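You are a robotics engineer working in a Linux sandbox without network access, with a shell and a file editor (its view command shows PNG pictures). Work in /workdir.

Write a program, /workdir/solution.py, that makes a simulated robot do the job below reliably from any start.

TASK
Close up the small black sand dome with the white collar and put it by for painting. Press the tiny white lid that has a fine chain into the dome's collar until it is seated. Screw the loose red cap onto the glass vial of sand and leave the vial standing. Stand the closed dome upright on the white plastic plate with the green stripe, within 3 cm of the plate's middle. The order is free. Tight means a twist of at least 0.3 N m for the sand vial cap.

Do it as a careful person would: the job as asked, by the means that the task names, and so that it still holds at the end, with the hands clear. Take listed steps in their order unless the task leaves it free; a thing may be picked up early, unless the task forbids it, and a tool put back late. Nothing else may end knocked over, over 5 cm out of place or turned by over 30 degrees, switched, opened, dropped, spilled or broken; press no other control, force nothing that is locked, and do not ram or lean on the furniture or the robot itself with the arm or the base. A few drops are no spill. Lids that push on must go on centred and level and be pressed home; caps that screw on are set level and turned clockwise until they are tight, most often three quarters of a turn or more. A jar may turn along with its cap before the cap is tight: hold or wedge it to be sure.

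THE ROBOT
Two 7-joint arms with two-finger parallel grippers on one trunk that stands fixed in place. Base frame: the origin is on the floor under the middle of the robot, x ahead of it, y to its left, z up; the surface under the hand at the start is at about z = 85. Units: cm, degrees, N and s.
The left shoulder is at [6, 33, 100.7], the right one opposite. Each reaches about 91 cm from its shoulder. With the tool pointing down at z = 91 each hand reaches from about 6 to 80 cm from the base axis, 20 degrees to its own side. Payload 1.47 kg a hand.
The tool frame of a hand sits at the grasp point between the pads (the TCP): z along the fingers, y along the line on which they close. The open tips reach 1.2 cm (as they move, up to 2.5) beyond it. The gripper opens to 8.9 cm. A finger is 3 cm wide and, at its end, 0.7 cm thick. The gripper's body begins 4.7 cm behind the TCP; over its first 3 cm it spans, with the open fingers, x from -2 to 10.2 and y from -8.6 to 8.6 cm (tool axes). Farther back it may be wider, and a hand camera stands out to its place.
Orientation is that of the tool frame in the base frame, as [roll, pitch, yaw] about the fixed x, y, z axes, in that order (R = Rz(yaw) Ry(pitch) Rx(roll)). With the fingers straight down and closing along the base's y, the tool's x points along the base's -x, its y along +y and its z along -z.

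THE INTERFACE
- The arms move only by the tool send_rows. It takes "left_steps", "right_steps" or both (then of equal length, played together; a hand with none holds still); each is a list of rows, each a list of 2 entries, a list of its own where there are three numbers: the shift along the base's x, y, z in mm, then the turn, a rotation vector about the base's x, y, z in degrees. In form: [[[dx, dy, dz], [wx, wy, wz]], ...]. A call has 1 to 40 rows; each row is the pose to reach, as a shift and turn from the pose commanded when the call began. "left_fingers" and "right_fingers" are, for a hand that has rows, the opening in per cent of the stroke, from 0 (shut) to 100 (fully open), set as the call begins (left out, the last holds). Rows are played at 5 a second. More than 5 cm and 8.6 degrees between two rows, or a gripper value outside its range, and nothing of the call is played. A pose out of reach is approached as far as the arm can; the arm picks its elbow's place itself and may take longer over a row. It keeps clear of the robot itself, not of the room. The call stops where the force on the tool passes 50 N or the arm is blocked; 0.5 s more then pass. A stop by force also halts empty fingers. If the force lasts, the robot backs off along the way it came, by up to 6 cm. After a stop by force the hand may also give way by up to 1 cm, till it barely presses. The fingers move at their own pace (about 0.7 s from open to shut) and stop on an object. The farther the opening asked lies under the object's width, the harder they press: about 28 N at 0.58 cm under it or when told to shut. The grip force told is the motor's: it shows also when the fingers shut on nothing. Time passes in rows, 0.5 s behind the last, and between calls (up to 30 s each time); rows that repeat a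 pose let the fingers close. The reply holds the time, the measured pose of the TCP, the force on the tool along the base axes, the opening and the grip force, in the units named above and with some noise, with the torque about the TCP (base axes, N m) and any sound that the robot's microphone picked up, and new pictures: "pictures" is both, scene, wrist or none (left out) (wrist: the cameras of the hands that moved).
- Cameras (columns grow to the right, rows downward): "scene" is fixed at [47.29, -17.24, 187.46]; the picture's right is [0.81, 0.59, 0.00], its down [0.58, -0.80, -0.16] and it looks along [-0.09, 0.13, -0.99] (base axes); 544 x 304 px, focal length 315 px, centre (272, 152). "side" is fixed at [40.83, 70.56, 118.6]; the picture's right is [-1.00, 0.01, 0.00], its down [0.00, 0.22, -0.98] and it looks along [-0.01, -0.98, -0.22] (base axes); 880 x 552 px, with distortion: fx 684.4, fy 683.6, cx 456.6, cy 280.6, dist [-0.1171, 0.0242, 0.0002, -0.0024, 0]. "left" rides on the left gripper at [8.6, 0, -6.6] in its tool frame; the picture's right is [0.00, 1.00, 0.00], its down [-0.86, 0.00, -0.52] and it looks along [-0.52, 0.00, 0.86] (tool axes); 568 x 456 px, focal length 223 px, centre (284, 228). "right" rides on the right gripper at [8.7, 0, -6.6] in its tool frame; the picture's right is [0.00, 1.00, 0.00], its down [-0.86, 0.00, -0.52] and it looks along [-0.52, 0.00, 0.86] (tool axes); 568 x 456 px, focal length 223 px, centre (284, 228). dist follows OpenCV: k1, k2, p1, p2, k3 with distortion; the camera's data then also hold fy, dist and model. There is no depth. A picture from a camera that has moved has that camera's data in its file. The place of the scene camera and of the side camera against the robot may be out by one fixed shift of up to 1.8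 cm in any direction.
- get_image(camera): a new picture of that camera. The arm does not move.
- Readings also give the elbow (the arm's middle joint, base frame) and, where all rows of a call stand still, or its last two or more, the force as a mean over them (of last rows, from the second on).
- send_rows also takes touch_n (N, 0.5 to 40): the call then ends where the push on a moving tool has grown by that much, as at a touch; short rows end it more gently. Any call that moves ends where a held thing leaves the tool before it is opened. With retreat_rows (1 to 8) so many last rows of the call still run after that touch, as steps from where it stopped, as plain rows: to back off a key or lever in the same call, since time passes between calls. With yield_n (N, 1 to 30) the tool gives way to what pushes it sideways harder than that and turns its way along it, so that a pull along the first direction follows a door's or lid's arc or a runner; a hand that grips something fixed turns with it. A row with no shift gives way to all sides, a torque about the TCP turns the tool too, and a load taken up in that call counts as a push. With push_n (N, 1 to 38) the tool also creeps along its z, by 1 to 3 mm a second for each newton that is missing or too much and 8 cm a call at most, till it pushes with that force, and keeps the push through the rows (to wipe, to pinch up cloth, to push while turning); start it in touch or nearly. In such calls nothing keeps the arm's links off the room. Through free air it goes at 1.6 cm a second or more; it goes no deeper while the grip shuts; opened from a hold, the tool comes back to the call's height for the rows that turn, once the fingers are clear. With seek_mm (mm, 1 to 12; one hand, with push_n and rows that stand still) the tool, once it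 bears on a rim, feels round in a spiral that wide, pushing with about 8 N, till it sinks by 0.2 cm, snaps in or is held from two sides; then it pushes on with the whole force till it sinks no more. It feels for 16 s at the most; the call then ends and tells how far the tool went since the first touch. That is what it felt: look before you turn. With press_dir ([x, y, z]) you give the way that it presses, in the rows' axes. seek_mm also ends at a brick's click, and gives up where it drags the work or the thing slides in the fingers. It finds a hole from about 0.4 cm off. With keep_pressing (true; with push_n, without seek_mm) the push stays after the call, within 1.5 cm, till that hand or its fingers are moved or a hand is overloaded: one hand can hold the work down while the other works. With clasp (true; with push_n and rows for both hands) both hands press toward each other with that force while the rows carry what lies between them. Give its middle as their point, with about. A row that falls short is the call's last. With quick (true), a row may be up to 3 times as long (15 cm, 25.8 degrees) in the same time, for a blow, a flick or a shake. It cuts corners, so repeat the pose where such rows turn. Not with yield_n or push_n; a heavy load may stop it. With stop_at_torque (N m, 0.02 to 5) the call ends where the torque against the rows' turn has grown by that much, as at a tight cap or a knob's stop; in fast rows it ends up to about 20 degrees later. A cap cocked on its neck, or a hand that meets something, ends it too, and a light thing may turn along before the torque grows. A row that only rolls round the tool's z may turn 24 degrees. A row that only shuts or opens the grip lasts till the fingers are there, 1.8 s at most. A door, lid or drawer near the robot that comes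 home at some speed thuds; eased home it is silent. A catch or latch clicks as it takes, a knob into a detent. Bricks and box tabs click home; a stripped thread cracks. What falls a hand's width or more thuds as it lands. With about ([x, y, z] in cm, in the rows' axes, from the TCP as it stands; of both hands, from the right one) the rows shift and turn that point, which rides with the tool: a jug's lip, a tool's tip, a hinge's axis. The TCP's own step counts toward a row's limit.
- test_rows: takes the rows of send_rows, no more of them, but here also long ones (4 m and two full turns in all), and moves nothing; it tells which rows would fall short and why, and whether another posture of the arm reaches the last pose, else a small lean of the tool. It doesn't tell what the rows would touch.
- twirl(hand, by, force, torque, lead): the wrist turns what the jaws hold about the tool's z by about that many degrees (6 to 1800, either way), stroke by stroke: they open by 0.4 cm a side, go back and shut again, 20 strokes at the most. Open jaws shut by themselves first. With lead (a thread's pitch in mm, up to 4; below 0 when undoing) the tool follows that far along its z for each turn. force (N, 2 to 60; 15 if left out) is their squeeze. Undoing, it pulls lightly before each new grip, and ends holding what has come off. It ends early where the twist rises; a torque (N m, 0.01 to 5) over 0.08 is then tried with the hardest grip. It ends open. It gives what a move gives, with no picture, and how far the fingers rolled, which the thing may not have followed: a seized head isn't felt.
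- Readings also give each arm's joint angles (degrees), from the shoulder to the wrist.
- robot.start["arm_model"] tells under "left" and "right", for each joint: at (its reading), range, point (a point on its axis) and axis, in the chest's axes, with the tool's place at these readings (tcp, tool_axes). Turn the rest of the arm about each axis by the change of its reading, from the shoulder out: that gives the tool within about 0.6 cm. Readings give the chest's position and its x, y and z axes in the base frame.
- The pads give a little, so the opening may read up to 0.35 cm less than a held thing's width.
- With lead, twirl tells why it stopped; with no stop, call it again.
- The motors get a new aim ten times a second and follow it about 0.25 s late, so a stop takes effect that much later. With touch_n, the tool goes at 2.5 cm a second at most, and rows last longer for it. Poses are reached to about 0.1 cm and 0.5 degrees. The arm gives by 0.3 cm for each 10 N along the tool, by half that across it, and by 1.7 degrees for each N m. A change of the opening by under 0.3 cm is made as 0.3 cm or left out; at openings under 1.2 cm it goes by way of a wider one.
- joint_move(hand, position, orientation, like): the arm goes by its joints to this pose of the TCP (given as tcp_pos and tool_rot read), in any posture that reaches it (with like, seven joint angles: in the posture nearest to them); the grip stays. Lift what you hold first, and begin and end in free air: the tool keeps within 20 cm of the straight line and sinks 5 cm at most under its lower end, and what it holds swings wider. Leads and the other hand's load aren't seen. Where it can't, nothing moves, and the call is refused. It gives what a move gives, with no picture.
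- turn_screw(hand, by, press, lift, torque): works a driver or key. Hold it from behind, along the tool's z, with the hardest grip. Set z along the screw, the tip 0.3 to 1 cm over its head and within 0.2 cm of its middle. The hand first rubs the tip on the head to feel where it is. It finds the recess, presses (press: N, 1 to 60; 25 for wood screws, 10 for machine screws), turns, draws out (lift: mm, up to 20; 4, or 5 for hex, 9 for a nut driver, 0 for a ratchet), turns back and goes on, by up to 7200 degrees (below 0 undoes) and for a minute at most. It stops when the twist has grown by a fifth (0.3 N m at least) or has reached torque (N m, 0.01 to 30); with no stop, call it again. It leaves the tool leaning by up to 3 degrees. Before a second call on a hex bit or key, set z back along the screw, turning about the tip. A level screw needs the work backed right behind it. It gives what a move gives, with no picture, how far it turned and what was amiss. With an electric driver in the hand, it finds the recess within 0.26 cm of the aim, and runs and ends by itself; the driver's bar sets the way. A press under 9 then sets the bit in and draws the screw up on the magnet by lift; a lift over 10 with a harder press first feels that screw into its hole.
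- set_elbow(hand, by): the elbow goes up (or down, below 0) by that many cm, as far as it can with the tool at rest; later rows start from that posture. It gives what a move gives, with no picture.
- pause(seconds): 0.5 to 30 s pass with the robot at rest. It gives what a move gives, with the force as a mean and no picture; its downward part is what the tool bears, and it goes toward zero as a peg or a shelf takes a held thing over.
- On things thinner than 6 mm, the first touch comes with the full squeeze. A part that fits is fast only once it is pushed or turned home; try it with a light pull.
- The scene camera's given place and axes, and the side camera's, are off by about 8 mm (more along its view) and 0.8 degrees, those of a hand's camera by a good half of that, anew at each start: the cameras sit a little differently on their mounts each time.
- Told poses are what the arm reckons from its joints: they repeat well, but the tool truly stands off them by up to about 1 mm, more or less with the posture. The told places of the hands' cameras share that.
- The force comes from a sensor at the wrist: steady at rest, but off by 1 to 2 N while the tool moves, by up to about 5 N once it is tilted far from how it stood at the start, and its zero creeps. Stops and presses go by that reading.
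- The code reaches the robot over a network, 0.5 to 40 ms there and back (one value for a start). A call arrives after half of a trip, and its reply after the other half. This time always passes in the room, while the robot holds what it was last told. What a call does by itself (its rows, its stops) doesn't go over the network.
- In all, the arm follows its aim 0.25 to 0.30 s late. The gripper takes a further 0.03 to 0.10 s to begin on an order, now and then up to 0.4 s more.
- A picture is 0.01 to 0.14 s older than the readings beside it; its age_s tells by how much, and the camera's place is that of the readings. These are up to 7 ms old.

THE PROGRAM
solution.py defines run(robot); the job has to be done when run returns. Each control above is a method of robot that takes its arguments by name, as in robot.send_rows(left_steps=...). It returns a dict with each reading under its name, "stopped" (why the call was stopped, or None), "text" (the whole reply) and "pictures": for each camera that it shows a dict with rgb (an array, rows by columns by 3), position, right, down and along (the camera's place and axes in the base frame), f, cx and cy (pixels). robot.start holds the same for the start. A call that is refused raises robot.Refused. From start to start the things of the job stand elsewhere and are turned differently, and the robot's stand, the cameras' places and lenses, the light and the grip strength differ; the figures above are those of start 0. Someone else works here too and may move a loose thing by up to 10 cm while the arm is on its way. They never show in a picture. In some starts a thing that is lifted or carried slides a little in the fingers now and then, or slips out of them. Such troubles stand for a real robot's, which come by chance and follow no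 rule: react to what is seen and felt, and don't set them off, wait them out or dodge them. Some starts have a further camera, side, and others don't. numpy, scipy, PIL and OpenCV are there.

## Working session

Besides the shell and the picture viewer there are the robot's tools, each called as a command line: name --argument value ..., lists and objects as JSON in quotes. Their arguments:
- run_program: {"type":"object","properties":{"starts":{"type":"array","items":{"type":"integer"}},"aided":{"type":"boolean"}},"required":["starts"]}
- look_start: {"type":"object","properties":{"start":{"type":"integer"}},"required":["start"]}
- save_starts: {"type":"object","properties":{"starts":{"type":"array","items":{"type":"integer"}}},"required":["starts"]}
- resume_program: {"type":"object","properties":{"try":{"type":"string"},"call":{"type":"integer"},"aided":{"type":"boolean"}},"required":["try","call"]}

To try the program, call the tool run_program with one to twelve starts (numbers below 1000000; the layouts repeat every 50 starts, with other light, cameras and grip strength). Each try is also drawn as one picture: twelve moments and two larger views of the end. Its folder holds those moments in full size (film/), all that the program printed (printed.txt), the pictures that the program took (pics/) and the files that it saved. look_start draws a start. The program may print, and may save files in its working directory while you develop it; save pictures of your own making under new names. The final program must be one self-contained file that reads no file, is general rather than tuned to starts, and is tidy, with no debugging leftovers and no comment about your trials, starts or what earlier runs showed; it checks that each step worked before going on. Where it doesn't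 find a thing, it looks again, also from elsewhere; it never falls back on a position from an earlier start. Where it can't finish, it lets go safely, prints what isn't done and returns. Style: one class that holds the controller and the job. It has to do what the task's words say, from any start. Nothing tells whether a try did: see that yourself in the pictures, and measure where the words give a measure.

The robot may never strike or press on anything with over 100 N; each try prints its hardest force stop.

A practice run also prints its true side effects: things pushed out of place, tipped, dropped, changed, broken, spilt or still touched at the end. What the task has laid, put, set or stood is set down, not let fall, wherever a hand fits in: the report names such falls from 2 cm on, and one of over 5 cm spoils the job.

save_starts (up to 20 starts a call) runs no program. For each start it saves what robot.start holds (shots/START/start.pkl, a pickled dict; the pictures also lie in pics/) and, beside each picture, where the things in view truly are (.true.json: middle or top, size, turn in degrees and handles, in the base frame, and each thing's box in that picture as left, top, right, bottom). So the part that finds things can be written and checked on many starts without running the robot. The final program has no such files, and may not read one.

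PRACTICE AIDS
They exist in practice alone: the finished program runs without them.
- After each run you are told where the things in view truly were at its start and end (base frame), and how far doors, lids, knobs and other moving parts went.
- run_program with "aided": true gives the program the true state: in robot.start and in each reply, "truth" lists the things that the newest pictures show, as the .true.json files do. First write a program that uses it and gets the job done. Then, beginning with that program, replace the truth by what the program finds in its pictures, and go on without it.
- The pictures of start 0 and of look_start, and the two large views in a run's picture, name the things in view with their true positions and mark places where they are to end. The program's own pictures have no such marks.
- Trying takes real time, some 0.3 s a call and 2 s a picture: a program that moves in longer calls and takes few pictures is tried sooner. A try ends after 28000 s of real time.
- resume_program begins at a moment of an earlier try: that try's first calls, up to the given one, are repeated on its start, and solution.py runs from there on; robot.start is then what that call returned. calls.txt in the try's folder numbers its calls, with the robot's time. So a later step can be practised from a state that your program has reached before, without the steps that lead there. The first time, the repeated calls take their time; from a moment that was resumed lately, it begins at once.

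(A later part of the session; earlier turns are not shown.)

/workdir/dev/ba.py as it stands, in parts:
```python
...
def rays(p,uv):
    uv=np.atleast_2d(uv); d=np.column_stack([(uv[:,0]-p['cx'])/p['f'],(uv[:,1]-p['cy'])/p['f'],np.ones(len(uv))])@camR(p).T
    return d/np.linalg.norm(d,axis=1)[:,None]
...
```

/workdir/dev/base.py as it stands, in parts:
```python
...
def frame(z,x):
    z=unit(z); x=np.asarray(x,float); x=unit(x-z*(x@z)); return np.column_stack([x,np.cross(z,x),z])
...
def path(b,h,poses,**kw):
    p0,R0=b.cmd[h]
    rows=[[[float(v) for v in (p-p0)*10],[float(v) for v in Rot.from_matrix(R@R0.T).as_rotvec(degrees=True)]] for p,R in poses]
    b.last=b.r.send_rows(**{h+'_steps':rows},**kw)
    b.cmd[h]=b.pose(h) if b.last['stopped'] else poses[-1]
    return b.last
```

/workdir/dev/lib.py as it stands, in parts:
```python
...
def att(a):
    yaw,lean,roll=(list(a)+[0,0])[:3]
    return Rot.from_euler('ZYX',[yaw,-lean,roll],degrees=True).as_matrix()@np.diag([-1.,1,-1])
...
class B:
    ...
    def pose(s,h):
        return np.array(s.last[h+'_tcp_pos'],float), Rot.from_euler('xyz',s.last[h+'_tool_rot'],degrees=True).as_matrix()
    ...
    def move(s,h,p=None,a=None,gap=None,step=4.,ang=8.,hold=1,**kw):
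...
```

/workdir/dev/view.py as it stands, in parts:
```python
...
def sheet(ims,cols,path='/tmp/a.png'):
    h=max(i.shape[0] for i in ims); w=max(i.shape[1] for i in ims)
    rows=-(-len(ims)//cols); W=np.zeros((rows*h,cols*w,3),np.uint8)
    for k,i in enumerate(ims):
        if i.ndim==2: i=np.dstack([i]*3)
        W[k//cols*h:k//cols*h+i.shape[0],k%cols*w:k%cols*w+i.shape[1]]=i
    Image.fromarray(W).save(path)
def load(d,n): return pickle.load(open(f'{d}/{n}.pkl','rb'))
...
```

```bash
cd /workdir; cat > dev/kin.py <<'E'
import numpy as np,pickle
from scipy.spatial.transform import Rotation as Rot
from scipy.optimize import least_squares
ST=pickle.load(open('/workdir/shots/3/start.pkl','rb'))
def fk(h,q,st=ST):
    m=st['arm_model'][h]; R=np.eye(3); t=np.array(st['chest position'],float); P=[];A=[]
    for k in range(7):
        a=np.array(m['axis'][k]); a/=np.linalg.norm(a); p=np.array(m['point'][k])
        P.append(R@p+t); A.append(R@a)
        Q=Rot.from_rotvec(a*np.radians(q[k]-m['at'][k])).as_matrix()
        t=t+R@(p-Q@p); R=R@Q
    return R@m['tcp']+t,R@np.array(m['tool_axes']).T,np.array(P),np.array(A)
def ik(h,p,R,q0,w=.002):
    rng=np.array(ST['arm_model'][h]['range'])
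    def res(q):
        a,B,P,_=fk(h,q); return np.r_[a-p,Rot.from_matrix(B@R.T).as_rotvec()*30,(q-q0)*w]
    r=least_squares(res,np.clip(q0,rng[:,0]+6,rng[:,1]-6),bounds=(rng[:,0]+5,rng[:,1]-5)); return r.x,np.linalg.norm(r.fun[:6])
E
grep -h "left" runs/024_start11/printed.txt | head -3 | cut -c1-260; grep -h "left" runs/02[01]_start11/printed.txt | grep "(\[" | cut -c1-260 | head -5; python - <<'E'
import sys; sys.path.insert(0,'dev')
from kin import *
from view import load
for n in range(1,4):
    L=load('runs/024_start11',n)[2]; q=L['left_joint angles']; a,R,P,A=fk('left',q); print(q,L['left_tcp_pos'],a.round(1),'elbow',P[3].round(1),'wrist',P[4].round(1),'w7',P[6].round(1))
print(ST['arm_model']['right'])
E
```

```text
   left [47.64, 1.48, 103.55] [-179.9, -75.1, -90.1] F [-0.4, -0.4, -0.2] T [-0.01, -0.03, 0.05] gap 4.43 0.0 ([49.1, 0.0, -35.2, 129.3, 86.8, 69.9, -126.9], [11.11, 31.72, 130.0]) 
   left [47.58, -6.55, 88.58] [-179.8, -75.1, -90.2] F [-0.5, -0.4, 0.0] T [0.02, -0.04, 0.08] gap 2.77 27.5 ([52.2, 25.7, -29.7, 125.1, 108.9, 74.3, -144.4], [18.39, 21.31, 125.11]) 
[49.1, 0.0, -35.2, 129.3, 86.8, 69.9, -126.9] [47.64, 1.48, 103.55] [ 47.7   1.6 103.5] elbow [ 11.1  31.8 130. ] wrist [ 41.6  24.2 114.3] w7 [ 47.7  16.  107.4]
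[52.2, 25.7, -29.7, 125.1, 108.9, 74.3, -144.4] [47.58, -6.55, 88.58] [47.5 -6.6 88.5] elbow [ 18.4  21.3 125.1] wrist [ 43.1  15.7 100.9] w7 [47.5  7.9 92.4]
[52.1, 25.7, -29.7, 125.1, 108.9, 74.3, -144.5] [47.58, -6.53, 88.58] [47.6 -6.5 88.5] elbow [ 18.4  21.3 125.1] wrist [ 43.1  15.7 100.9] w7 [47.6  8.  92.4]
{'at': [55.71, -15.59, -16.94, 96.16, -4.5, 98.73, -141.33], 'range': [[-175.0, 175.0], [-116.0, 118.0], [-175.0, 175.0], [-3.0, 181.0], [-175.0, 175.0], [-95.0, 178.0], [-175.0, 175.0]], 'point': [[6.0, -33.0, 0.0], [6.0, -33.0, 0.0], [1.56, -39.51, 28.22], [5.55, -36.37, 29.57], [31.45, -16.43, 42.42], [31.45, -16.43, 42.42], [37.38, -11.67, 32.73]], 'axis': [[0.0, 0.0, 1.0], [-0.8262, 0.5633, 0.0], [-0.1514, -0.222, 0.9632], [-0.6323, 0.7708, 0.0783], [0.7716, 0.6176, 0.1522], [-0.625, 0.7807, 0.0008], [-0.0001, 0.0009, -1.0]], 'slides': [False, False, False, False, False, False, False], 'tcp': [37.38, -11.66, 17.75], 'tool_axes': [[-1.0, -0.0002, 0.0001], [-0.0002, 1.0, 0.0009], [-0.0001, 0.0009, -1.0]]}
```

```bash
cd /workdir; cat > dev/e22.py <<'E'
def run(robot):
    b=B(robot); log=[]
    def rec(h,n):
        L=b.last; p,R=b.pose(h); log.append((h,n,L[h+'_tcp_pos'],L[h+'_joint angles'],L[h+'_elbow'],L['clock']))
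    def go(h,p,a,n,**k):
        b.move(h,p,a,step=4.8,ang=8.4,**k); rec(h,f'{n} {np.round(p).astype(int)} {a}')
    def jm(h,p,a,q3=0):
        s=1 if h=='left' else -1; a=(list(np.atleast_1d(a))+[0,0])[:3]
        az=np.degrees(np.arctan2(33-s*p[1],p[0]-6))
        like=[az,10,q3,100,0,90,float(np.clip(s*a[0]-180+az*0+30,-170,170))]
        try:
            b.last=robot.joint_move(hand=h,position=[float(v) for v in p],orientation=Rot.from_matrix(att(a)).as_euler('xyz',degrees=True).tolist(),like=like)
            b.cmd[h]=(np.array(p,float),np.array(a,float)); rec(h,f'JM {p} {a}')
        except robot.Refused as e: log.append((h,'refused '+str(e)[:150]))
    go('right',[30,-42,115],-30,'park')
    h='left'
    for v,Ys in (((32,10),(30,60,90,130)),((46,18),(45,90,140)),((34,-18),(60,100,140)),((56,-30),(100,130,160)),((58,7),(60,110,160))):
        for Y in Ys:
            jm(h,[42,15,112],90)
            a=(Y,-75); T=np.r_[v,88.2+8]-att(a)@[0,0,1.6]
            go(h,T+Z*8,a,'pre'); go(h,T,a,'hold'); go(h,T+Z*12,a,'up'); go(h,[42,15,112],90,'back')
    jm(h,[30,42,115],30)
    h='right'
    for v in ((58,7),(46,18),(32,10),(34,-18),(56,-30)):
        jm(h,[45,-20,108],-150)
        go(h,[51,-23,96],-150,'cap'); go(h,[*v,97],-150,'vial')
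        for k in range(3):
            go(h,[*v,96],-230,'tw'); go(h,[*v,96],-150,'tw')
        go(h,[*v,108],-150,'up')
    pickle.dump(log,open('log.pkl','wb'))
E
cat dev/lib.py dev/e22.py | sed 's/: print(.SHORT.*/: pass/' > solution.py
```

```text
(no output)
```

run_program --starts '[14]' --aided true

```text
start 14: the program ran to its end; ended at 280 s after 132 calls; force stops 0; side effects: none; picture: runs/028_start14/film.png
truly, at the start (base frame, cm): sand dome middle [31.0, 1.3, 87.2], turned -70.0 degrees; sand vial middle [34.0, -19.1, 88.3], turned 54.0 degrees; styrene plate middle [36.2, -12.1, 85.2], turned -3.0 degrees; sand vial cap middle [46.0, -23.0, 85.5], turned -90.0 degrees; brass wire offcut middle [51.0, -3.5, 85.2], turned -88.0 degrees; pin vice middle [51.7, -15.3, 85.4], turned 84.0 degrees; fine paint brush middle [54.9, -27.3, 85.3], turned 82.0 degrees; soft dusting brush middle [59.5, -29.0, 85.5], turned 96.0 degrees; ruled memo pad middle [59.7, 13.5, 85.2], turned -128.0 degrees; steam dome middle [64.4, 10.6, 89.4], turned -124.0 degrees; engine black jar lid middle [65.0, -18.0, 88.8], turned -90.0 degrees; lid chain toggle middle [61.9, 15.4, 85.6], turned to -9.2 degrees (shut 0.0, open 110.0); sanding block middle [56.0, -45.0, 86.5], turned -82.0 degrees; red marking pen middle [58.7, 22.6, 85.3], turned 136.0 degrees; chained dome lid middle [63.6, 16.3, 86.0], turned 19.0 degrees; engine black paint jar middle [65.0, -18.0, 87.0], turned -90.0 degrees
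truly, at the end (base frame, cm): sand dome middle [31.0, 1.3, 87.2], turned -70.0 degrees; sand vial middle [34.0, -19.1, 88.3], turned 54.0 degrees; styrene plate middle [36.2, -12.1, 85.2], turned -3.0 degrees; fine paint brush middle [54.9, -27.3, 85.3], turned 82.0 degrees; soft dusting brush middle [59.5, -29.0, 85.5], turned 96.0 degrees; engine black jar lid middle [65.0, -18.0, 88.8], turned -90.0 degrees; sand vial cap middle [46.0, -23.0, 85.5], turned -90.0 degrees; brush pot middle [72.0, -30.0, 88.7], turned -90.0 degrees; engine black paint jar middle [65.0, -18.0, 87.0], turned -90.0 degrees; sanding block middle [56.0, -45.0, 86.5], turned -82.0 degrees; pin vice middle [51.7, -15.3, 85.4], turned 84.0 degrees; brass wire offcut middle [51.0, -3.5, 85.2], turned -88.0 degrees; smokebox door middle [90.0, -29.1, 96.8], turned to 0.0 degrees (shut 0.0, open 100.0); lid blank middle [53.0, 44.0, 85.5], turned -90.0 degrees; needle file middle [51.7, 33.5, 85.1], turned -86.0 degrees; lid blank middle [54.5, 48.5, 85.5], turned -90.0 degrees
truly, parts that move: lid chain toggle turns from 0 (shut) to 110 (open) degrees: -9.2 at the start, -9.2 to -9.2 on the way, -9.2 at the end; smokebox door turns from 0 (shut) to 100 (open) degrees: 0 at the start, 0 to 0 on the way, 0 at the end; leading wheels turns from 0 (shut) to 360 (open) degrees: -0 at the start, -0 to -0 on the way, -0 at the end; first driving wheels turns from 0 (shut) to 360 (open) degrees: -0 at the start, -0 to -0 on the way, -0 at the end
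```

```bash
cd /workdir; python - <<'E'
import sys,glob; sys.path.insert(0,'dev')
from kin import *
log=pickle.load(open(sorted(glob.glob('runs/*_start14'))[-1]+'/log.pkl','rb'))
t0=0
for l in log:
    if len(l)==2: print(l); continue
    h,n,p,q,e,t=l
    if n[:2] in('pr','up','ba') and h=='left' or n[:2] in('ca','up'): t0=t; continue
    P=fk(h,q)[2]
    print(n.replace('  ',' '),*np.round(p).astype(int),'|',*np.round(q).astype(int),'| e',int(e[2]),'w',int(P[4][2]),'t',round(t-t0)); t0=t
E
```

```text
park [ 30 -42 115] -30 30 -42 115 | 46 -54 -31 118 -26 110 -133 | e 121 w 139 t 2
JM [42, 15, 112] [np.int64(90), 0, 0] 42 15 112 | 25 -14 2 106 0 88 -64 | e 130 w 136 t 2
hold [33 11 97] (30, -75) 33 11 97 | 30 21 -23 112 46 117 -154 | e 126 w 109 t 1
JM [42, 15, 112] [np.int64(90), 0, 0] 42 15 112 | 27 -14 0 106 0 88 -64 | e 130 w 136 t 1
hold [33 11 97] (60, -75) 33 11 97 | 36 2 -36 138 58 97 -146 | e 129 w 109 t 1
JM [42, 15, 112] [np.int64(90), 0, 0] 42 15 112 | 25 -14 1 106 0 87 -64 | e 130 w 136 t 1
hold [32 12 97] (90, -75) 32 12 97 | 43 -33 -43 165 68 59 -133 | e 127 w 107 t 1
JM [42, 15, 112] [np.int64(90), 0, 0] 42 15 112 | 26 -14 0 106 0 87 -63 | e 130 w 136 t 1
hold [31 11 97] (130, -75) 31 11 101 | 62 -84 -77 180 -130 15 55 | e 105 w 103 t 1
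JM [42, 15, 112] [np.int64(90), 0, 0] 42 15 112 | 26 -14 0 106 0 88 -63 | e 130 w 136 t 2
hold [47 19 97] (45, -75) 47 19 97 | 11 37 -22 88 52 125 -149 | e 121 w 109 t 1
JM [42, 15, 112] [np.int64(90), 0, 0] 42 15 112 | 28 -14 -2 106 0 88 -63 | e 130 w 136 t 1
hold [46 20 97] (90, -75) 46 20 97 | 27 7 -43 133 72 92 -142 | e 129 w 108 t 1
JM [42, 15, 112] [np.int64(90), 0, 0] 42 15 112 | 27 -14 0 106 0 87 -63 | e 130 w 136 t 1
hold [45 19 97] (140, -75) 45 19 97 | 91 -86 -76 174 32 -46 -101 | e 104 w 104 t 1
JM [42, 15, 112] [np.int64(90), 0, 0] 42 15 112 | 27 -14 -1 106 0 88 -63 | e 130 w 136 t 1
hold [ 35 -17 97] (60, -75) 35 -17 97 | 39 20 -2 115 85 75 -133 | e 126 w 107 t 1
JM [42, 15, 112] [np.int64(90), 0, 0] 42 15 112 | 24 -14 2 106 0 88 -64 | e 130 w 136 t 1
hold [ 34 -16 97] (100, -75) 34 -16 97 | 52 2 2 136 139 40 -153 | e 129 w 109 t 1
JM [42, 15, 112] [np.int64(90), 0, 0] 42 15 112 | 28 -14 -1 106 0 88 -63 | e 130 w 136 t 1
hold [ 33 -17 97] (140, -75) 33 -17 97 | 41 32 44 133 45 -74 -32 | e 123 w 96 t 1
JM [42, 15, 112] [np.int64(90), 0, 0] 42 15 112 | 26 -14 0 106 0 87 -63 | e 130 w 136 t 1
hold [ 56 -28 97] (100, -75) 56 -29 97 | 31 44 21 80 102 27 -129 | e 118 w 107 t 2
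JM [42, 15, 112] [np.int64(90), 0, 0] 42 15 112 | 24 -14 2 106 1 88 -64 | e 130 w 136 t 1
hold [ 55 -29 97] (130, -75) 55 -29 97 | 21 65 62 87 26 -43 -71 | e 110 w 100 t 1
JM [42, 15, 112] [np.int64(90), 0, 0] 42 15 112 | 28 -14 -2 106 0 88 -63 | e 130 w 136 t 1
hold [ 55 -29 97] (160, -75) 54 -29 97 | 86 51 -44 79 -83 19 125 | e 116 w 107 t 2
JM [42, 15, 112] [np.int64(90), 0, 0] 42 15 112 | 26 -14 0 106 0 88 -64 | e 130 w 136 t 1
hold [59 8 97] (60, -75) 59 8 97 | 7 47 -8 71 67 109 -128 | e 116 w 107 t 1
JM [42, 15, 112] [np.int64(90), 0, 0] 42 15 112 | 26 -14 0 106 0 87 -64 | e 130 w 136 t 1
hold [57 8 97] (110, -75) 57 8 97 | 25 11 -18 127 102 63 -136 | e 128 w 108 t 1
JM [42, 15, 112] [np.int64(90), 0, 0] 42 15 112 | 25 -14 2 106 1 87 -64 | e 130 w 136 t 1
hold [57 8 97] (160, -75) 57 8 97 | 158 -38 -115 142 24 -69 -40 | e 122 w 97 t 2
JM [30, 42, 115] [np.int64(30), 0, 0] 30 42 115 | 22 -45 -22 120 -16 103 -148 | e 124 w 139 t 2
JM [45, -20, 108] [np.int64(-150), 0, 0] 45 -20 108 | 20 -13 -2 112 0 81 -11 | e 130 w 132 t 3
vial [58 7 97] -150 58 7 97 | 35 41 5 59 -3 81 9 | e 119 w 121 t 2
tw [58 7 96] -230 58 7 96 | 42 40 -8 61 5 79 85 | e 119 w 120 t 3
tw [58 7 96] -150 58 7 96 | 34 40 6 61 -4 79 9 | e 119 w 120 t 3
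tw [58 7 96] -230 58 7 96 | 42 40 -7 61 5 79 86 | e 119 w 120 t 3
tw [58 7 96] -150 58 7 96 | 34 40 6 61 -4 79 10 | e 119 w 120 t 3
tw [58 7 96] -230 58 7 96 | 41 40 -6 61 4 79 86 | e 119 w 120 t 3
tw [58 7 96] -150 58 7 96 | 34 40 7 61 -5 79 10 | e 119 w 120 t 3
JM [45, -20, 108] [np.int64(-150), 0, 0] 45 -20 108 | 20 -13 -1 112 0 81 -11 | e 130 w 132 t 2
vial [46 18 97] -150 46 18 97 | 45 38 12 63 -8 79 26 | e 120 w 121 t 3
tw [46 18 96] -230 46 18 96 | 52 38 -1 65 1 77 101 | e 120 w 120 t 3
tw [46 18 96] -150 46 18 96 | 44 38 12 64 -8 78 26 | e 120 w 120 t 3
tw [46 18 96] -230 46 18 96 | 53 38 -1 64 0 78 102 | e 120 w 120 t 3
tw [46 18 96] -150 46 18 96 | 44 38 12 65 -8 78 26 | e 120 w 120 t 3
tw [46 18 96] -230 46 18 96 | 52 38 -1 65 1 77 102 | e 120 w 120 t 3
tw [46 18 96] -150 46 18 96 | 44 38 12 65 -8 78 26 | e 120 w 120 t 3
JM [45, -20, 108] [np.int64(-150), 0, 0] 45 -20 108 | 22 -13 -3 112 -1 81 -11 | e 130 w 132 t 2
vial [32 10 97] -150 32 10 97 | 40 7 19 109 -2 65 31 | e 129 w 121 t 2
tw [32 10 96] -230 32 10 96 | 44 7 16 110 -2 63 110 | e 129 w 120 t 3
tw [32 10 96] -150 32 10 96 | 39 7 20 110 -3 64 31 | e 129 w 120 t 3
tw [32 10 96] -230 32 10 96 | 43 7 16 110 -2 63 110 | e 129 w 120 t 3
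tw [32 10 96] -150 32 10 96 | 38 7 21 110 -3 64 31 | e 129 w 120 t 3
tw [32 10 96] -230 32 10 96 | 42 7 17 110 -2 63 110 | e 129 w 120 t 3
tw [32 10 96] -150 32 10 96 | 38 7 22 110 -3 64 31 | e 129 w 120 t 3
JM [45, -20, 108] [np.int64(-150), 0, 0] 45 -20 108 | 17 -13 1 112 0 81 -12 | e 130 w 132 t 2
vial [ 34 -18 97] -150 34 -18 97 | 21 -31 6 145 4 66 -5 | e 128 w 121 t 2
tw [ 34 -18 96] -230 34 -18 96 | 6 -32 20 146 12 65 68 | e 128 w 120 t 3
tw [ 34 -18 96] -150 34 -18 96 | 22 -30 6 146 3 64 -5 | e 128 w 120 t 3
tw [ 34 -18 96] -230 34 -18 96 | 5 -32 20 146 12 65 68 | e 128 w 120 t 3
tw [ 34 -18 96] -150 34 -18 96 | 21 -30 6 146 3 64 -5 | e 128 w 120 t 3
tw [ 34 -18 96] -230 34 -18 96 | 5 -32 20 146 12 65 68 | e 128 w 120 t 3
tw [ 34 -18 96] -150 34 -18 96 | 21 -30 6 146 4 64 -5 | e 128 w 120 t 3
JM [45, -20, 108] [np.int64(-150), 0, 0] 45 -20 108 | 17 -13 1 112 0 81 -12 | e 130 w 132 t 1
vial [ 56 -30 97] -150 56 -30 97 | 10 6 -6 110 1 65 -27 | e 129 w 121 t 1
tw [ 56 -30 96] -230 56 -30 96 | 12 6 -10 111 1 63 52 | e 129 w 120 t 3
tw [ 56 -30 96] -150 56 -30 96 | 8 6 -5 111 1 63 -27 | e 129 w 120 t 3
tw [ 56 -30 96] -230 56 -30 96 | 12 6 -8 111 1 63 53 | e 129 w 120 t 3
tw [ 56 -30 96] -150 56 -30 96 | 8 6 -4 111 1 63 -27 | e 129 w 120 t 3
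tw [ 56 -30 96] -230 56 -30 96 | 11 6 -8 111 1 63 52 | e 129 w 120 t 3
tw [ 56 -30 96] -150 56 -30 96 | 7 6 -3 110 0 63 -27 | e 129 w 120 t 3
```

```bash
cd /workdir; mkdir -p src; cat > src/0_head.py <<'E'
"""Close the sand dome, cap the sand vial and stand the dome on the plate."""
import itertools
from types import SimpleNamespace

import cv2
import numpy as np
from scipy import ndimage
from scipy.optimize import least_squares, minimize
from scipy.spatial.transform import Rotation

UP = np.array([0.0, 0.0, 1.0])
SIDE = {"left": 1, "right": -1}
STROKE = 8.89
CELL = 0.2
AREA = (np.array([20.0, -54.0]), np.array([90.0, 58.0]))


def unit(v):
    return np.asarray(v, float) / np.linalg.norm(v, axis=-1, keepdims=True)


def heading(yaw):
    return np.array([np.cos(np.radians(yaw)), np.sin(np.radians(yaw)), 0.0])


def attitude(angles):
    """Tool axes for (yaw, lean, roll). At zero the fingers point down, with the camera toward the robot."""
    yaw, lean, roll = angles
    return Rotation.from_euler("ZYX", [yaw, -lean, roll], degrees=True).as_matrix() * [-1, 1, -1]


def tip_reach(gap):
    """How far the finger tips stand beyond the TCP."""
    return np.sqrt(5.5 ** 2 - ((gap - 1.8) / 2) ** 2) - 3


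def gripper_boxes(gap):
    """The gripper as boxes (x, y and z ranges) in the tool frame."""
    inner, tip = gap / 2, tip_reach(gap)
    finger = [(-1.5, 1.5, inner, inner + 0.7, tip - 3.8, tip),
              (-0.8, 0.8, inner + 0.7, inner + 1.35, tip - 4.5, tip - 1),
              (-1.4, 1.4, inner + 0.3, inner + 1.8, tip - 6.5, tip - 3.8)]
    finger += [(-0.7, 0.7, inner + 1.5 + 0.9 * k, inner + 2.4 + 0.9 * k, tip - 6.3 - 0.5 * k, tip - 4.9 - 0.5 * k)
               for k in range(4)]
    mirrored = [(x0, x1, -y1, -y0, z0, z1) for x0, x1, y0, y1, z0, z1 in finger]
    body = [(-2.3, 2.3, -5.1, 5.1, -8, -4.6), (-3.7, 3.7, -5, 5, -17, -8),
            (-5.6, -3.3, -1.7, 1.7, -12, -8.3), (7.4, 11, -1.3, 1.3, -10, -5.8)]
    return np.array(finger + mirrored + body).reshape(-1, 3, 2)


E
cat > src/2_eyes.py <<'E'
    # ---- pictures and the cameras' mounts ----

    def look(self, hand):
        return self.take_in(hand, self.robot.get_image(camera=hand)["pictures"][hand])

    def take_in(self, hand, picture):
        """Make a view of a hand camera's picture and match it with that camera's latest views."""
        u, _, v = np.linalg.svd(np.column_stack([picture["right"], picture["down"], picture["along"]]))
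        view = SimpleNamespace(
            hand=hand, rgb=np.asarray(picture["rgb"]), told=(np.array(picture["position"], float), u @ v),
            lens=np.array([[picture["f"], 0, picture["cx"] - 0.5], [0, picture["f"], picture["cy"] - 0.5], [0, 0, 1]]),
            tool=self.pose(hand), gap=self.gap(hand), heights=None)
        view.own = self.own_mask(view)
        grey = cv2.resize(cv2.cvtColor(view.rgb, cv2.COLOR_RGB2GRAY), None, fx=2, fy=2, interpolation=cv2.INTER_CUBIC)
        free = cv2.resize(np.uint8(~view.own), grey.shape[::-1])
        points, view.marks = cv2.SIFT_create(2500, 3, 0.01, 10, 1.6, True).detectAndCompute(grey, free)
        pixels = np.array([point.pt for point in points]).reshape(-1, 2) / 2 - 0.25
        view.rays = unit(np.column_stack([pixels, np.ones(len(pixels))]) @ np.linalg.inv(view.lens).T)
        for other in self.views[hand][-4:]:
            if min(len(view.rays), len(other.rays)) > 20 and np.linalg.norm(view.told[0] - other.told[0]) > 2:
                pairs = np.array([(best.queryIdx, best.trainIdx) for best, second in
                                  cv2.BFMatcher().knnMatch(view.marks, other.marks, k=2)
                                  if best.distance < 0.75 * second.distance], int).reshape(-1, 2)
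                self.matches[hand].append((view, other, view.rays[pairs[:, 0]], other.rays[pairs[:, 1]]))
        self.views[hand].append(view)
        return view

    def own_mask(self, view):
        """Where the gripper may hide the scene."""
        mask = np.zeros(view.rgb.shape[:2], np.uint8)
        place, axes = view.tool
        for box in gripper_boxes(view.gap)[:14]:
            corners = np.array(list(itertools.product(*box))) @ axes.T + place
            cv2.fillConvexPoly(mask, cv2.convexHull(self.project(view, corners).round().astype(np.int32)), 1)
        mask[int(len(mask) * 0.9):] = 1
        return cv2.dilate(mask, np.ones((25, 25), np.uint8)) > 0

    def camera(self, view, mount=None):
        """The camera's place and axes, corrected for how it sits on its mount."""
        mount = self.mount[view.hand] if mount is None else mount
        place, axes = view.told
        return place + axes @ mount[:3], axes @ Rotation.from_rotvec(mount[3:]).as_matrix()

    def project(self, view, points):
        place, axes = self.camera(view)
        seen = (np.asarray(points) - place) @ (view.lens @ axes.T).T
        return seen[..., :2] / np.maximum(seen[..., 2:], 0.5)

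    def calibrate(self, hand):
        """Fit the mount so that the rays to matched marks meet. Returns the points where they do."""
        def misses(mount, points=None):
            found = []
            for one, two, rays1, rays2 in self.matches[hand]:
                (place1, axes1), (place2, axes2) = self.camera(one, mount), self.camera(two, mount)
                rays1, rays2 = rays1 @ axes1.T, rays2 @ axes2.T
                across1, across2 = np.cross(place2 - place1, rays1), np.cross(place2 - place1, rays2)
                found.append(one.lens[0, 0] * (across1 * rays2).sum(1) / np.sqrt((across1 ** 2 + across2 ** 2).sum(1)))
                if points is not None:
                    normal = np.cross(rays1, rays2)
                    far = (across2 * normal).sum(1) / np.maximum((normal ** 2).sum(1), 1e-6)
                    points.append((place1 + rays1 * far[:, None])[abs(found[-1]) < 0.5])
            return np.concatenate(found + [mount / [1, 1, 1, 0.02, 0.02, 0.02] * 0.3])

        for scale in (3, 1, 0.3):
            self.mount[hand] = least_squares(misses, self.mount[hand], loss="cauchy", f_scale=scale,
                                             x_scale=[1, 1, 1, 0.03, 0.03, 0.03]).x
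        points = [np.empty((0, 3))]
        misses(self.mount[hand], points)
        return np.vstack(points)

E
cat > dev/off.py <<'E'
"offline harness: a Job without a robot"
import sys,glob,pickle,time; sys.path.insert(0,'/workdir/dev')
from view import sheet,load
def build(parts):
    src=''
    for p in parts:
        src+=open(f'/workdir/src/{p}.py').read()
        if p=='0_head' and '1_arms' not in parts: src+='''class Job:
    def __init__(self,robot):
        self.robot=robot; self.state=robot.start; self.views={h:[] for h in SIDE}; self.matches={h:[] for h in SIDE}; self.mount={h:np.zeros(6) for h in SIDE}; self.table=85.
    def pose(self,hand): return np.array(self.state[hand+'_tcp_pos'],float),Rotation.from_euler('xyz',self.state[hand+'_tool_rot'],degrees=True).as_matrix()
    def gap(self,hand): return self.state[hand+'_finger_gap']
'''
    open('/tmp/built.py','w').write(src); g={}; exec(compile(src,'/tmp/built.py','exec'),g); return g
class R: pass
def job(G,d):
    r=R(); r.start=pickle.load(open(d+'/start.pkl','rb')); r.Refused=Exception; J=G['Job'](r); J.dir=d; J.V={}
    return J
def feed(J,names):
    out=[]
    for n in names:
        p,t,L=load(J.dir,n); h='right' if n[0] in 'rcv' else 'left'; J.state=L; J.V[n]=J.take_in(h,p); out.append(J.V[n])
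    return out
STARTS=[0,1,3,5,12,14,17,26]
E
cat > /tmp/v.py <<'E'
import sys; sys.path.insert(0,'dev')
from off import *
import numpy as np
G=build(['0_head','2_eyes'])
np.set_printoptions(precision=2,suppress=True,linewidth=200)
for s in STARTS:
    J=job(G,f'runs/027_start{s}'); t=time.time()
    for h,more in (('left',['lid0','lid1','lid2','lid3','dome0','dome1','dome2','domep0']),('right',['cap0','cap1','vial0','vial1','vial2'])):
        J.state=J.robot.start; J.take_in(h,J.state['pictures'][h]); out=[s,h[0]]
        for names in ([f'{h[0]}s{k}' for k in range(5)],more):
            feed(J,names); P=J.calibrate(h); z=P[:,2]; z=z[abs(z-85)<1.2]; m=J.mount[h]
            for k in range(3): z=z[abs(z-np.median(z))<(.5,.3,.2)[k]]
            out+=[m[:3],np.degrees(m[3:]),len(z),round(np.median(z),2),'|']
        print(*out,round(time.time()-t))
    pickle.dump(J.mount,open(J.dir+'/mount.pkl','wb'))
E
python /tmp/v.py
```

```text
0 l [ 0.02 -0.06 -0.08] [ 0.17 -0.07 -0.21] 231 85.04 | [-0.01 -0.1  -0.02] [ 0.15 -0.05 -0.2 ] 431 85.03 | 4
0 r [-0.33  0.73 -0.21] [0.51 0.18 0.05] 265 85.08 | [-0.39  0.75 -0.28] [0.49 0.23 0.05] 330 85.16 | 7
1 l [ 0.21 -0.1   0.29] [ 0.48 -0.36  0.01] 164 85.16 | [ 0.26 -0.11  0.27] [ 0.43 -0.41  0.01] 469 85.36 | 4
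1 r [-0.38  0.41  0.54] [ 0.32  0.16 -0.43] 59 85.1 | [-0.25  0.39  0.39] [ 0.25 -0.   -0.48] 100 85.14 | 8
3 l [ 0.31 -0.12  0.52] [ 0.15  0.14 -0.29] 78 85.11 | [ 0.3  -0.17  0.43] [ 0.02  0.15 -0.36] 188 85.45 | 4
3 r [ 0.14 -0.37  0.35] [ 0.35  0.19 -0.05] 74 85.02 | [ 0.15 -0.36  0.29] [ 0.36  0.17 -0.02] 102 85.09 | 8
5 l [-0.06  0.53 -0.22] [-0.33  0.09  0.  ] 282 85.05 | [-0.04  0.53 -0.19] [-0.3   0.05 -0.01] 557 85.24 | 4
5 r [0.79 0.4  0.28] [ 0.39 -0.02  0.03] 419 85.01 | [0.81 0.4  0.25] [ 0.37 -0.05  0.01] 589 85.03 | 7
12 l [-0.08 -0.13  0.4 ] [0.16 0.29 0.19] 118 85.5 | [-0.07 -0.09  0.44] [0.26 0.26 0.2 ] 328 85.51 | 4
12 r [-0.51  0.61  0.25] [-0.48  0.63 -0.11] 160 85.12 | [-0.52  0.63  0.22] [-0.48  0.64 -0.1 ] 184 85.14 | 7
14 l [ 0.23 -0.08  0.31] [-0.22 -0.3   0.58] 91 85.4 | [ 0.12 -0.12  0.27] [-0.27 -0.17  0.58] 274 85.41 | 4
14 r [ 0.4   0.19 -0.42] [-0.25 -0.06  0.08] 113 85.08 | [ 0.31  0.21 -0.44] [-0.21  0.06  0.18] 154 85.04 | 8
17 l [-0.72 -0.69  1.45] [ 0.45 -0.18  0.13] 159 85.35 | [-0.72 -0.66  1.37] [ 0.44 -0.15  0.14] 510 85.42 | 4
17 r [0.2  0.02 0.34] [0.18 0.1  0.33] 93 85.31 | [0.17 0.05 0.32] [0.19 0.12 0.31] 149 85.35 | 8
26 l [-0.26  0.47 -1.52] [0.66 0.6  0.16] 49 85.56 | [-0.22  0.22 -1.34] [0.45 0.5  0.03] 142 85.39 | 5
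26 r [ 0.54  0.21 -0.88] [-0.27  0.06  0.34] 290 85.05 | [ 0.5   0.22 -0.83] [-0.23  0.12  0.36] 324 84.99 | 8
```

```bash
cd /workdir; cat > src/2_eyes.py <<'E'
    # ---- pictures and the cameras' mounts ----

    def look(self, hand):
        return self.take_in(hand, self.robot.get_image(camera=hand)["pictures"][hand])

    def take_in(self, hand, picture):
        u, _, v = np.linalg.svd(np.column_stack([picture["right"], picture["down"], picture["along"]]))
        view = SimpleNamespace(
            hand=hand, rgb=np.asarray(picture["rgb"], np.float32), told=(np.array(picture["position"], float), u @ v),
            lens=np.array([[picture["f"], 0, picture["cx"] - 0.5], [0, picture["f"], picture["cy"] - 0.5], [0, 0, 1]]),
            tool=self.pose(hand), gap=self.gap(hand))
        view.log = np.log(view.rgb + 12)
        view.grey = view.log.mean(2)
        view.free = self.free_pixels(view)
        return view

    def free_pixels(self, view):
        """Where the gripper does not hide the scene."""
        mask = np.ones(view.grey.shape, np.uint8)
        place, axes = view.tool
        for box in gripper_boxes(view.gap)[:14]:
            corners = np.array(list(itertools.product(*box))) @ axes.T + place
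            cv2.fillConvexPoly(mask, cv2.convexHull(self.project(view, corners).round().astype(np.int32)), 0)
        mask[int(len(mask) * 0.86):] = 0
        margin = 9 if self.mount[view.hand].any() else 41
        return cv2.erode(mask, np.ones((margin, margin), np.uint8))

    def camera(self, view, mount=None):
        """The camera's place and axes, corrected for how it sits on its mount."""
        mount = self.mount[view.hand] if mount is None else mount
        place, axes = view.told
        return place + axes @ mount[:3], axes @ Rotation.from_rotvec(mount[3:6]).as_matrix()

    def project(self, view, points):
        place, axes = self.camera(view)
        seen = (np.asarray(points) - place) @ (view.lens @ axes.T).T
        return seen[..., :2] / np.maximum(seen[..., 2:], 0.5)

    def plane(self, view, z):
        """The homography from (x, y) on the level plane at z to the view's pixels."""
        place, axes = self.camera(view)
        return view.lens @ axes.T @ np.column_stack([[1, 0, 0], [0, 1, 0], z * UP - place])

    def flatten(self, view, image, z, grid, outside=0, how=cv2.INTER_LINEAR):
        """An image of the view, drawn onto a grid (corner, cell, shape) on the level plane at z."""
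        (x, y), cell, shape = grid
        onto = self.plane(view, z) @ [[0, cell, x], [cell, 0, y], [0, 0, 1]]
        flat = cv2.warpPerspective(image, onto, shape[::-1], flags=how | cv2.WARP_INVERSE_MAP, borderValue=[outside] * 4)
        flat[np.add.outer(onto[2, 1] * np.arange(shape[0]), onto[2, 0] * np.arange(shape[1])) + onto[2, 2] < 1] = outside
        return flat

    @staticmethod
    def grain(grey, size=2.0):
        """The fine texture of an image, with its contrast evened out."""
        fine = grey - cv2.GaussianBlur(grey, (0, 0), size)
        return fine / np.sqrt(cv2.GaussianBlur(fine * fine, (0, 0), size * 1.5) + 0.004 ** 2)

    def match_table(self, one, two, coarse):
        """Rays, in each camera's axes, to the same patches of the table top."""
        places = [self.camera(view)[0] for view in (one, two)]
        cell = coarse * (max(places[0][2], places[1][2]) - self.table) / one.lens[0, 0]
        size = int(520 / coarse)
        corner = (places[0] + places[1])[:2] / 2 - cell * size / 2
        grid, flats, shared = (corner, cell, (size, size)), [], 1
        for view, place in zip((one, two), places):
            blur = 0.8 * cell * view.lens[0, 0] / (place[2] - self.table)
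            flat = self.flatten(view, cv2.GaussianBlur(view.grey, (0, 0), blur), self.table, grid)
            flats.append(np.uint8(np.clip(128 + 45 * self.grain(flat, 3.0), 0, 255)))
            shared = shared & self.flatten(view, view.free, self.table, grid)
        spots = np.argwhere(cv2.erode(shared, np.ones((25, 25), np.uint8))[::10, ::10])[:, ::-1].astype(np.float32) * 10
        if len(spots) < 10:
            return None
        ahead = cv2.calcOpticalFlowPyrLK(*flats, spots, None, winSize=(25, 25), maxLevel=1)[0]
        back, _, error = cv2.calcOpticalFlowPyrLK(*flats[::-1], ahead, None, winSize=(25, 25), maxLevel=1)
        good = (np.linalg.norm(back - spots, axis=1) < 0.3) & (error[:, 0] < 32)
        rays = []
        for view, found in ((one, spots), (two, ahead)):
            place, axes = self.camera(view)
            points = np.column_stack([corner + found[good, ::-1] * cell, np.full(good.sum(), self.table)])
            rays.append((points - place) @ axes)
        return one, two, *rays, cell

    def calibrate(self, views, rounds=(1,)):
        """Fit one hand's camera mount and the table's height so that the views agree on the table top."""
        hand = views[0].hand

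        def misses(values):
            found = [values[:6] / [3, 3, 3, 0.03, 0.03, 0.03]]
            for one, two, rays1, rays2, cell in matches:
                spots = []
                for view, rays in ((one, rays1), (two, rays2)):
                    place, axes = self.camera(view, values)
                    rays = rays @ axes.T
                    spots.append(place + rays * ((values[6] - place[2]) / rays[:, 2:]))
                found.append((spots[0] - spots[1])[:, :2].ravel() / cell)
            return np.concatenate(found)

        for coarse in rounds:
            matches = [self.match_table(one, two, coarse) for one, two in itertools.combinations(views, 2)]
            matches = self.matches[hand] + [match for match in matches if match]
            values = np.append(self.mount[hand], self.table)
            for scale in (1, 0.25):
                values = least_squares(misses, values, loss="cauchy", f_scale=scale,
                                       x_scale=[1, 1, 1, 0.03, 0.03, 0.03, 1]).x
            self.mount[hand], self.table = values[:6], values[6]
        self.matches[hand] = matches
        return abs(misses(values))

E
cat > /tmp/v.py <<'E'
import sys; sys.path.insert(0,'dev')
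from off import *
import numpy as np
G=build(['0_head','2_eyes'])
np.set_printoptions(precision=2,suppress=True,linewidth=200)
for s in STARTS:
    J=job(G,f'runs/027_start{s}'); t=time.time()
    for h,more in (('left',['lid0','lid1','lid2','lid3','dome0','dome1','dome2','domep0']),('right',['cap0','cap1','vial0','vial1','vial2'])):
        J.state=J.robot.start; v0=J.take_in(h,J.state['pictures'][h]); out=[s,h[0]]
        for k,names in enumerate(([f'{h[0]}s{k}' for k in range(5)],more)):
            vs=feed(J,names); e=J.calibrate(vs if k else vs+[v0],(1,) if k else (4,2,1)); m=J.mount[h]
            out+=[m[:3],np.degrees(m[3:]),len(e)//2,round(np.median(e),2),round(J.table,2),'|']
        print(*out,round(time.time()-t))
    pickle.dump((J.mount,J.table),open(J.dir+'/mount.pkl','wb'))
E
python /tmp/v.py
```

```text
0 l [ 0.01 -0.06 -0.05] [ 0.19 -0.04 -0.24] 4403 0.26 84.97 | [-0.03 -0.09 -0.07] [ 0.16 -0.01 -0.23] 9451 0.4 84.95 | 2
0 r [-0.32  0.67 -0.12] [0.48 0.16 0.04] 5268 0.24 85.01 | [-0.37  0.66 -0.19] [0.44 0.2  0.04] 8007 0.31 85.02 | 3
1 l [ 0.25 -0.09  0.28] [ 0.48 -0.4  -0.04] 5536 0.23 84.98 | [ 0.25 -0.1   0.24] [ 0.43 -0.4   0.  ] 15575 0.33 84.97 | 2
1 r [-0.18  0.43  0.55] [ 0.36 -0.09 -0.47] 5247 0.28 85.0 | [-0.23  0.41  0.4 ] [ 0.29 -0.04 -0.45] 11128 0.27 85.08 | 4
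3 l [ 0.32 -0.17  0.5 ] [ 0.07  0.12 -0.31] 5742 0.17 85.04 | [ 0.31 -0.2   0.51] [ 0.04  0.13 -0.37] 16221 0.25 85.01 | 2
3 r [ 0.15 -0.25  0.31] [ 0.53  0.17 -0.11] 4996 0.26 84.95 | [ 0.14 -0.23  0.31] [ 0.57  0.19 -0.1 ] 7285 0.36 84.92 | 4
5 l [-0.08  0.57 -0.27] [-0.29  0.12 -0.  ] 5243 0.25 85.03 | [-0.09  0.58 -0.3 ] [-0.3   0.12  0.02] 11703 0.36 85.01 | 2
5 r [0.81 0.37 0.3 ] [ 0.35 -0.05  0.01] 5071 0.21 84.99 | [0.8  0.4  0.27] [ 0.39 -0.05 -0.  ] 10131 0.25 84.98 | 3
12 l [-0.11 -0.15  0.47] [0.18 0.34 0.25] 4654 0.37 85.05 | [-0.1  -0.17  0.48] [0.18 0.32 0.19] 10193 0.45 85.02 | 2
12 r [-0.44  0.6   0.3 ] [-0.45  0.59 -0.13] 4750 0.25 85.02 | [-0.45  0.58  0.3 ] [-0.48  0.59 -0.12] 7532 0.31 85.03 | 3
14 l [ 0.08 -0.1   0.3 ] [-0.24 -0.1   0.61] 5133 0.26 84.99 | [ 0.09 -0.17  0.26] [-0.35 -0.1   0.6 ] 11395 0.4 85.0 | 2
14 r [ 0.36  0.26 -0.5 ] [-0.19 -0.01  0.08] 4377 0.34 85.0 | [ 0.34  0.27 -0.53] [-0.18  0.01  0.13] 7207 0.43 84.97 | 4
17 l [-0.74 -0.65  1.43] [ 0.48 -0.11  0.15] 5025 0.21 85.03 | [-0.73 -0.65  1.41] [ 0.48 -0.13  0.13] 13078 0.35 85.03 | 2
17 r [ 0.15 -0.08  0.41] [0.07 0.15 0.38] 5073 0.26 84.92 | [ 0.16 -0.06  0.4 ] [0.08 0.13 0.33] 8412 0.36 84.93 | 4
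26 l [-0.19  0.18 -1.34] [0.38 0.52 0.  ] 5829 0.18 85.0 | [-0.23  0.19 -1.29] [ 0.42  0.54 -0.01] 13164 0.26 84.95 | 2
26 r [ 0.52  0.21 -0.83] [-0.23  0.08  0.36] 5194 0.26 85.01 | [ 0.52  0.25 -0.82] [-0.18  0.08  0.35] 7052 0.27 85.01 | 4
```

```bash
cd /workdir; cat > /tmp/v.py <<'E'
import sys; sys.path.insert(0,'dev')
from off import *
import numpy as np,cv2
G=build(['0_head','2_eyes'])
ims=[]
def cr(J,v,X,half,out=200):
    u,w=J.project(v,X); place,axes=J.camera(v); z=(X-place)@axes[:,2]; k=out/(2*half*v.lens[0,0]/z)
    return cv2.warpAffine(v.rgb,np.array([[k,0,out/2-k*u],[0,k,out/2-k*w]]),(out,out),flags=cv2.INTER_CUBIC).clip(0,255).astype(np.uint8)
for s in STARTS:
    J=job(G,f'runs/027_start{s}'); J.mount,J.table=pickle.load(open(J.dir+'/mount.pkl','rb')); T=pickle.load(open(J.dir+'/T.pkl','rb'))
    for n,k,half in (('ls1','chained dome lid',2.5),('lid1','chained dome lid',2.5),('lid2','chained dome lid',2.5),('dome1','sand dome',3.5),('domep0','sand dome',3.5),('rs4','sand vial',4.5),('vial0','sand vial',4),('vial2','sand vial',4),('cap0','sand vial cap',3)):
        v=feed(J,[n])[0]; ims.append(cr(J,v,T[k]+[0,0,1 if k in('sand dome','sand vial') else 0],half))
    print(s,[np.median(J.V[n].rgb[:270].reshape(-1,3),0) for n in('ls1','lid1','dome1','rs4','cap0')])
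sheet(ims,9)
E
python /tmp/v.py | sed 's/array//g; s/, dtype=float32//g'
```

```text
0 [([197., 166., 114.]), ([155., 130.,  88.]), ([180., 151., 100.]), ([194., 158., 109.]), ([182., 148., 103.])]
1 [([164., 129.,  82.]), ([151., 117.,  75.]), ([179., 143.,  94.]), ([181., 145.,  93.]), ([157., 123.,  80.])]
3 [([174., 142.,  91.]), ([174., 142.,  92.]), ([178., 147.,  94.]), ([194., 151.,  94.]), ([182., 144.,  92.])]
5 [([150., 121.,  80.]), ([151., 123.,  81.]), ([193., 158., 104.]), ([186., 147.,  96.]), ([163., 129.,  87.])]
12 [([159., 124.,  78.]), ([141., 111.,  70.]), ([154., 119.,  73.]), ([108.,  86.,  53.]), ([105.,  84.,  54.])]
14 [([174., 133.,  81.]), ([185., 144.,  88.]), ([176., 135.,  79.]), ([174., 140.,  88.]), ([194., 162., 107.])]
17 [([149., 125.,  84.]), ([134., 113.,  78.]), ([145., 121.,  81.]), ([157., 125.,  81.]), ([163., 132.,  88.])]
26 [([153., 122.,  79.]), ([143., 114.,  74.]), ([172., 142.,  91.]), ([154., 123.,  77.]), ([153., 124.,  79.])]
```

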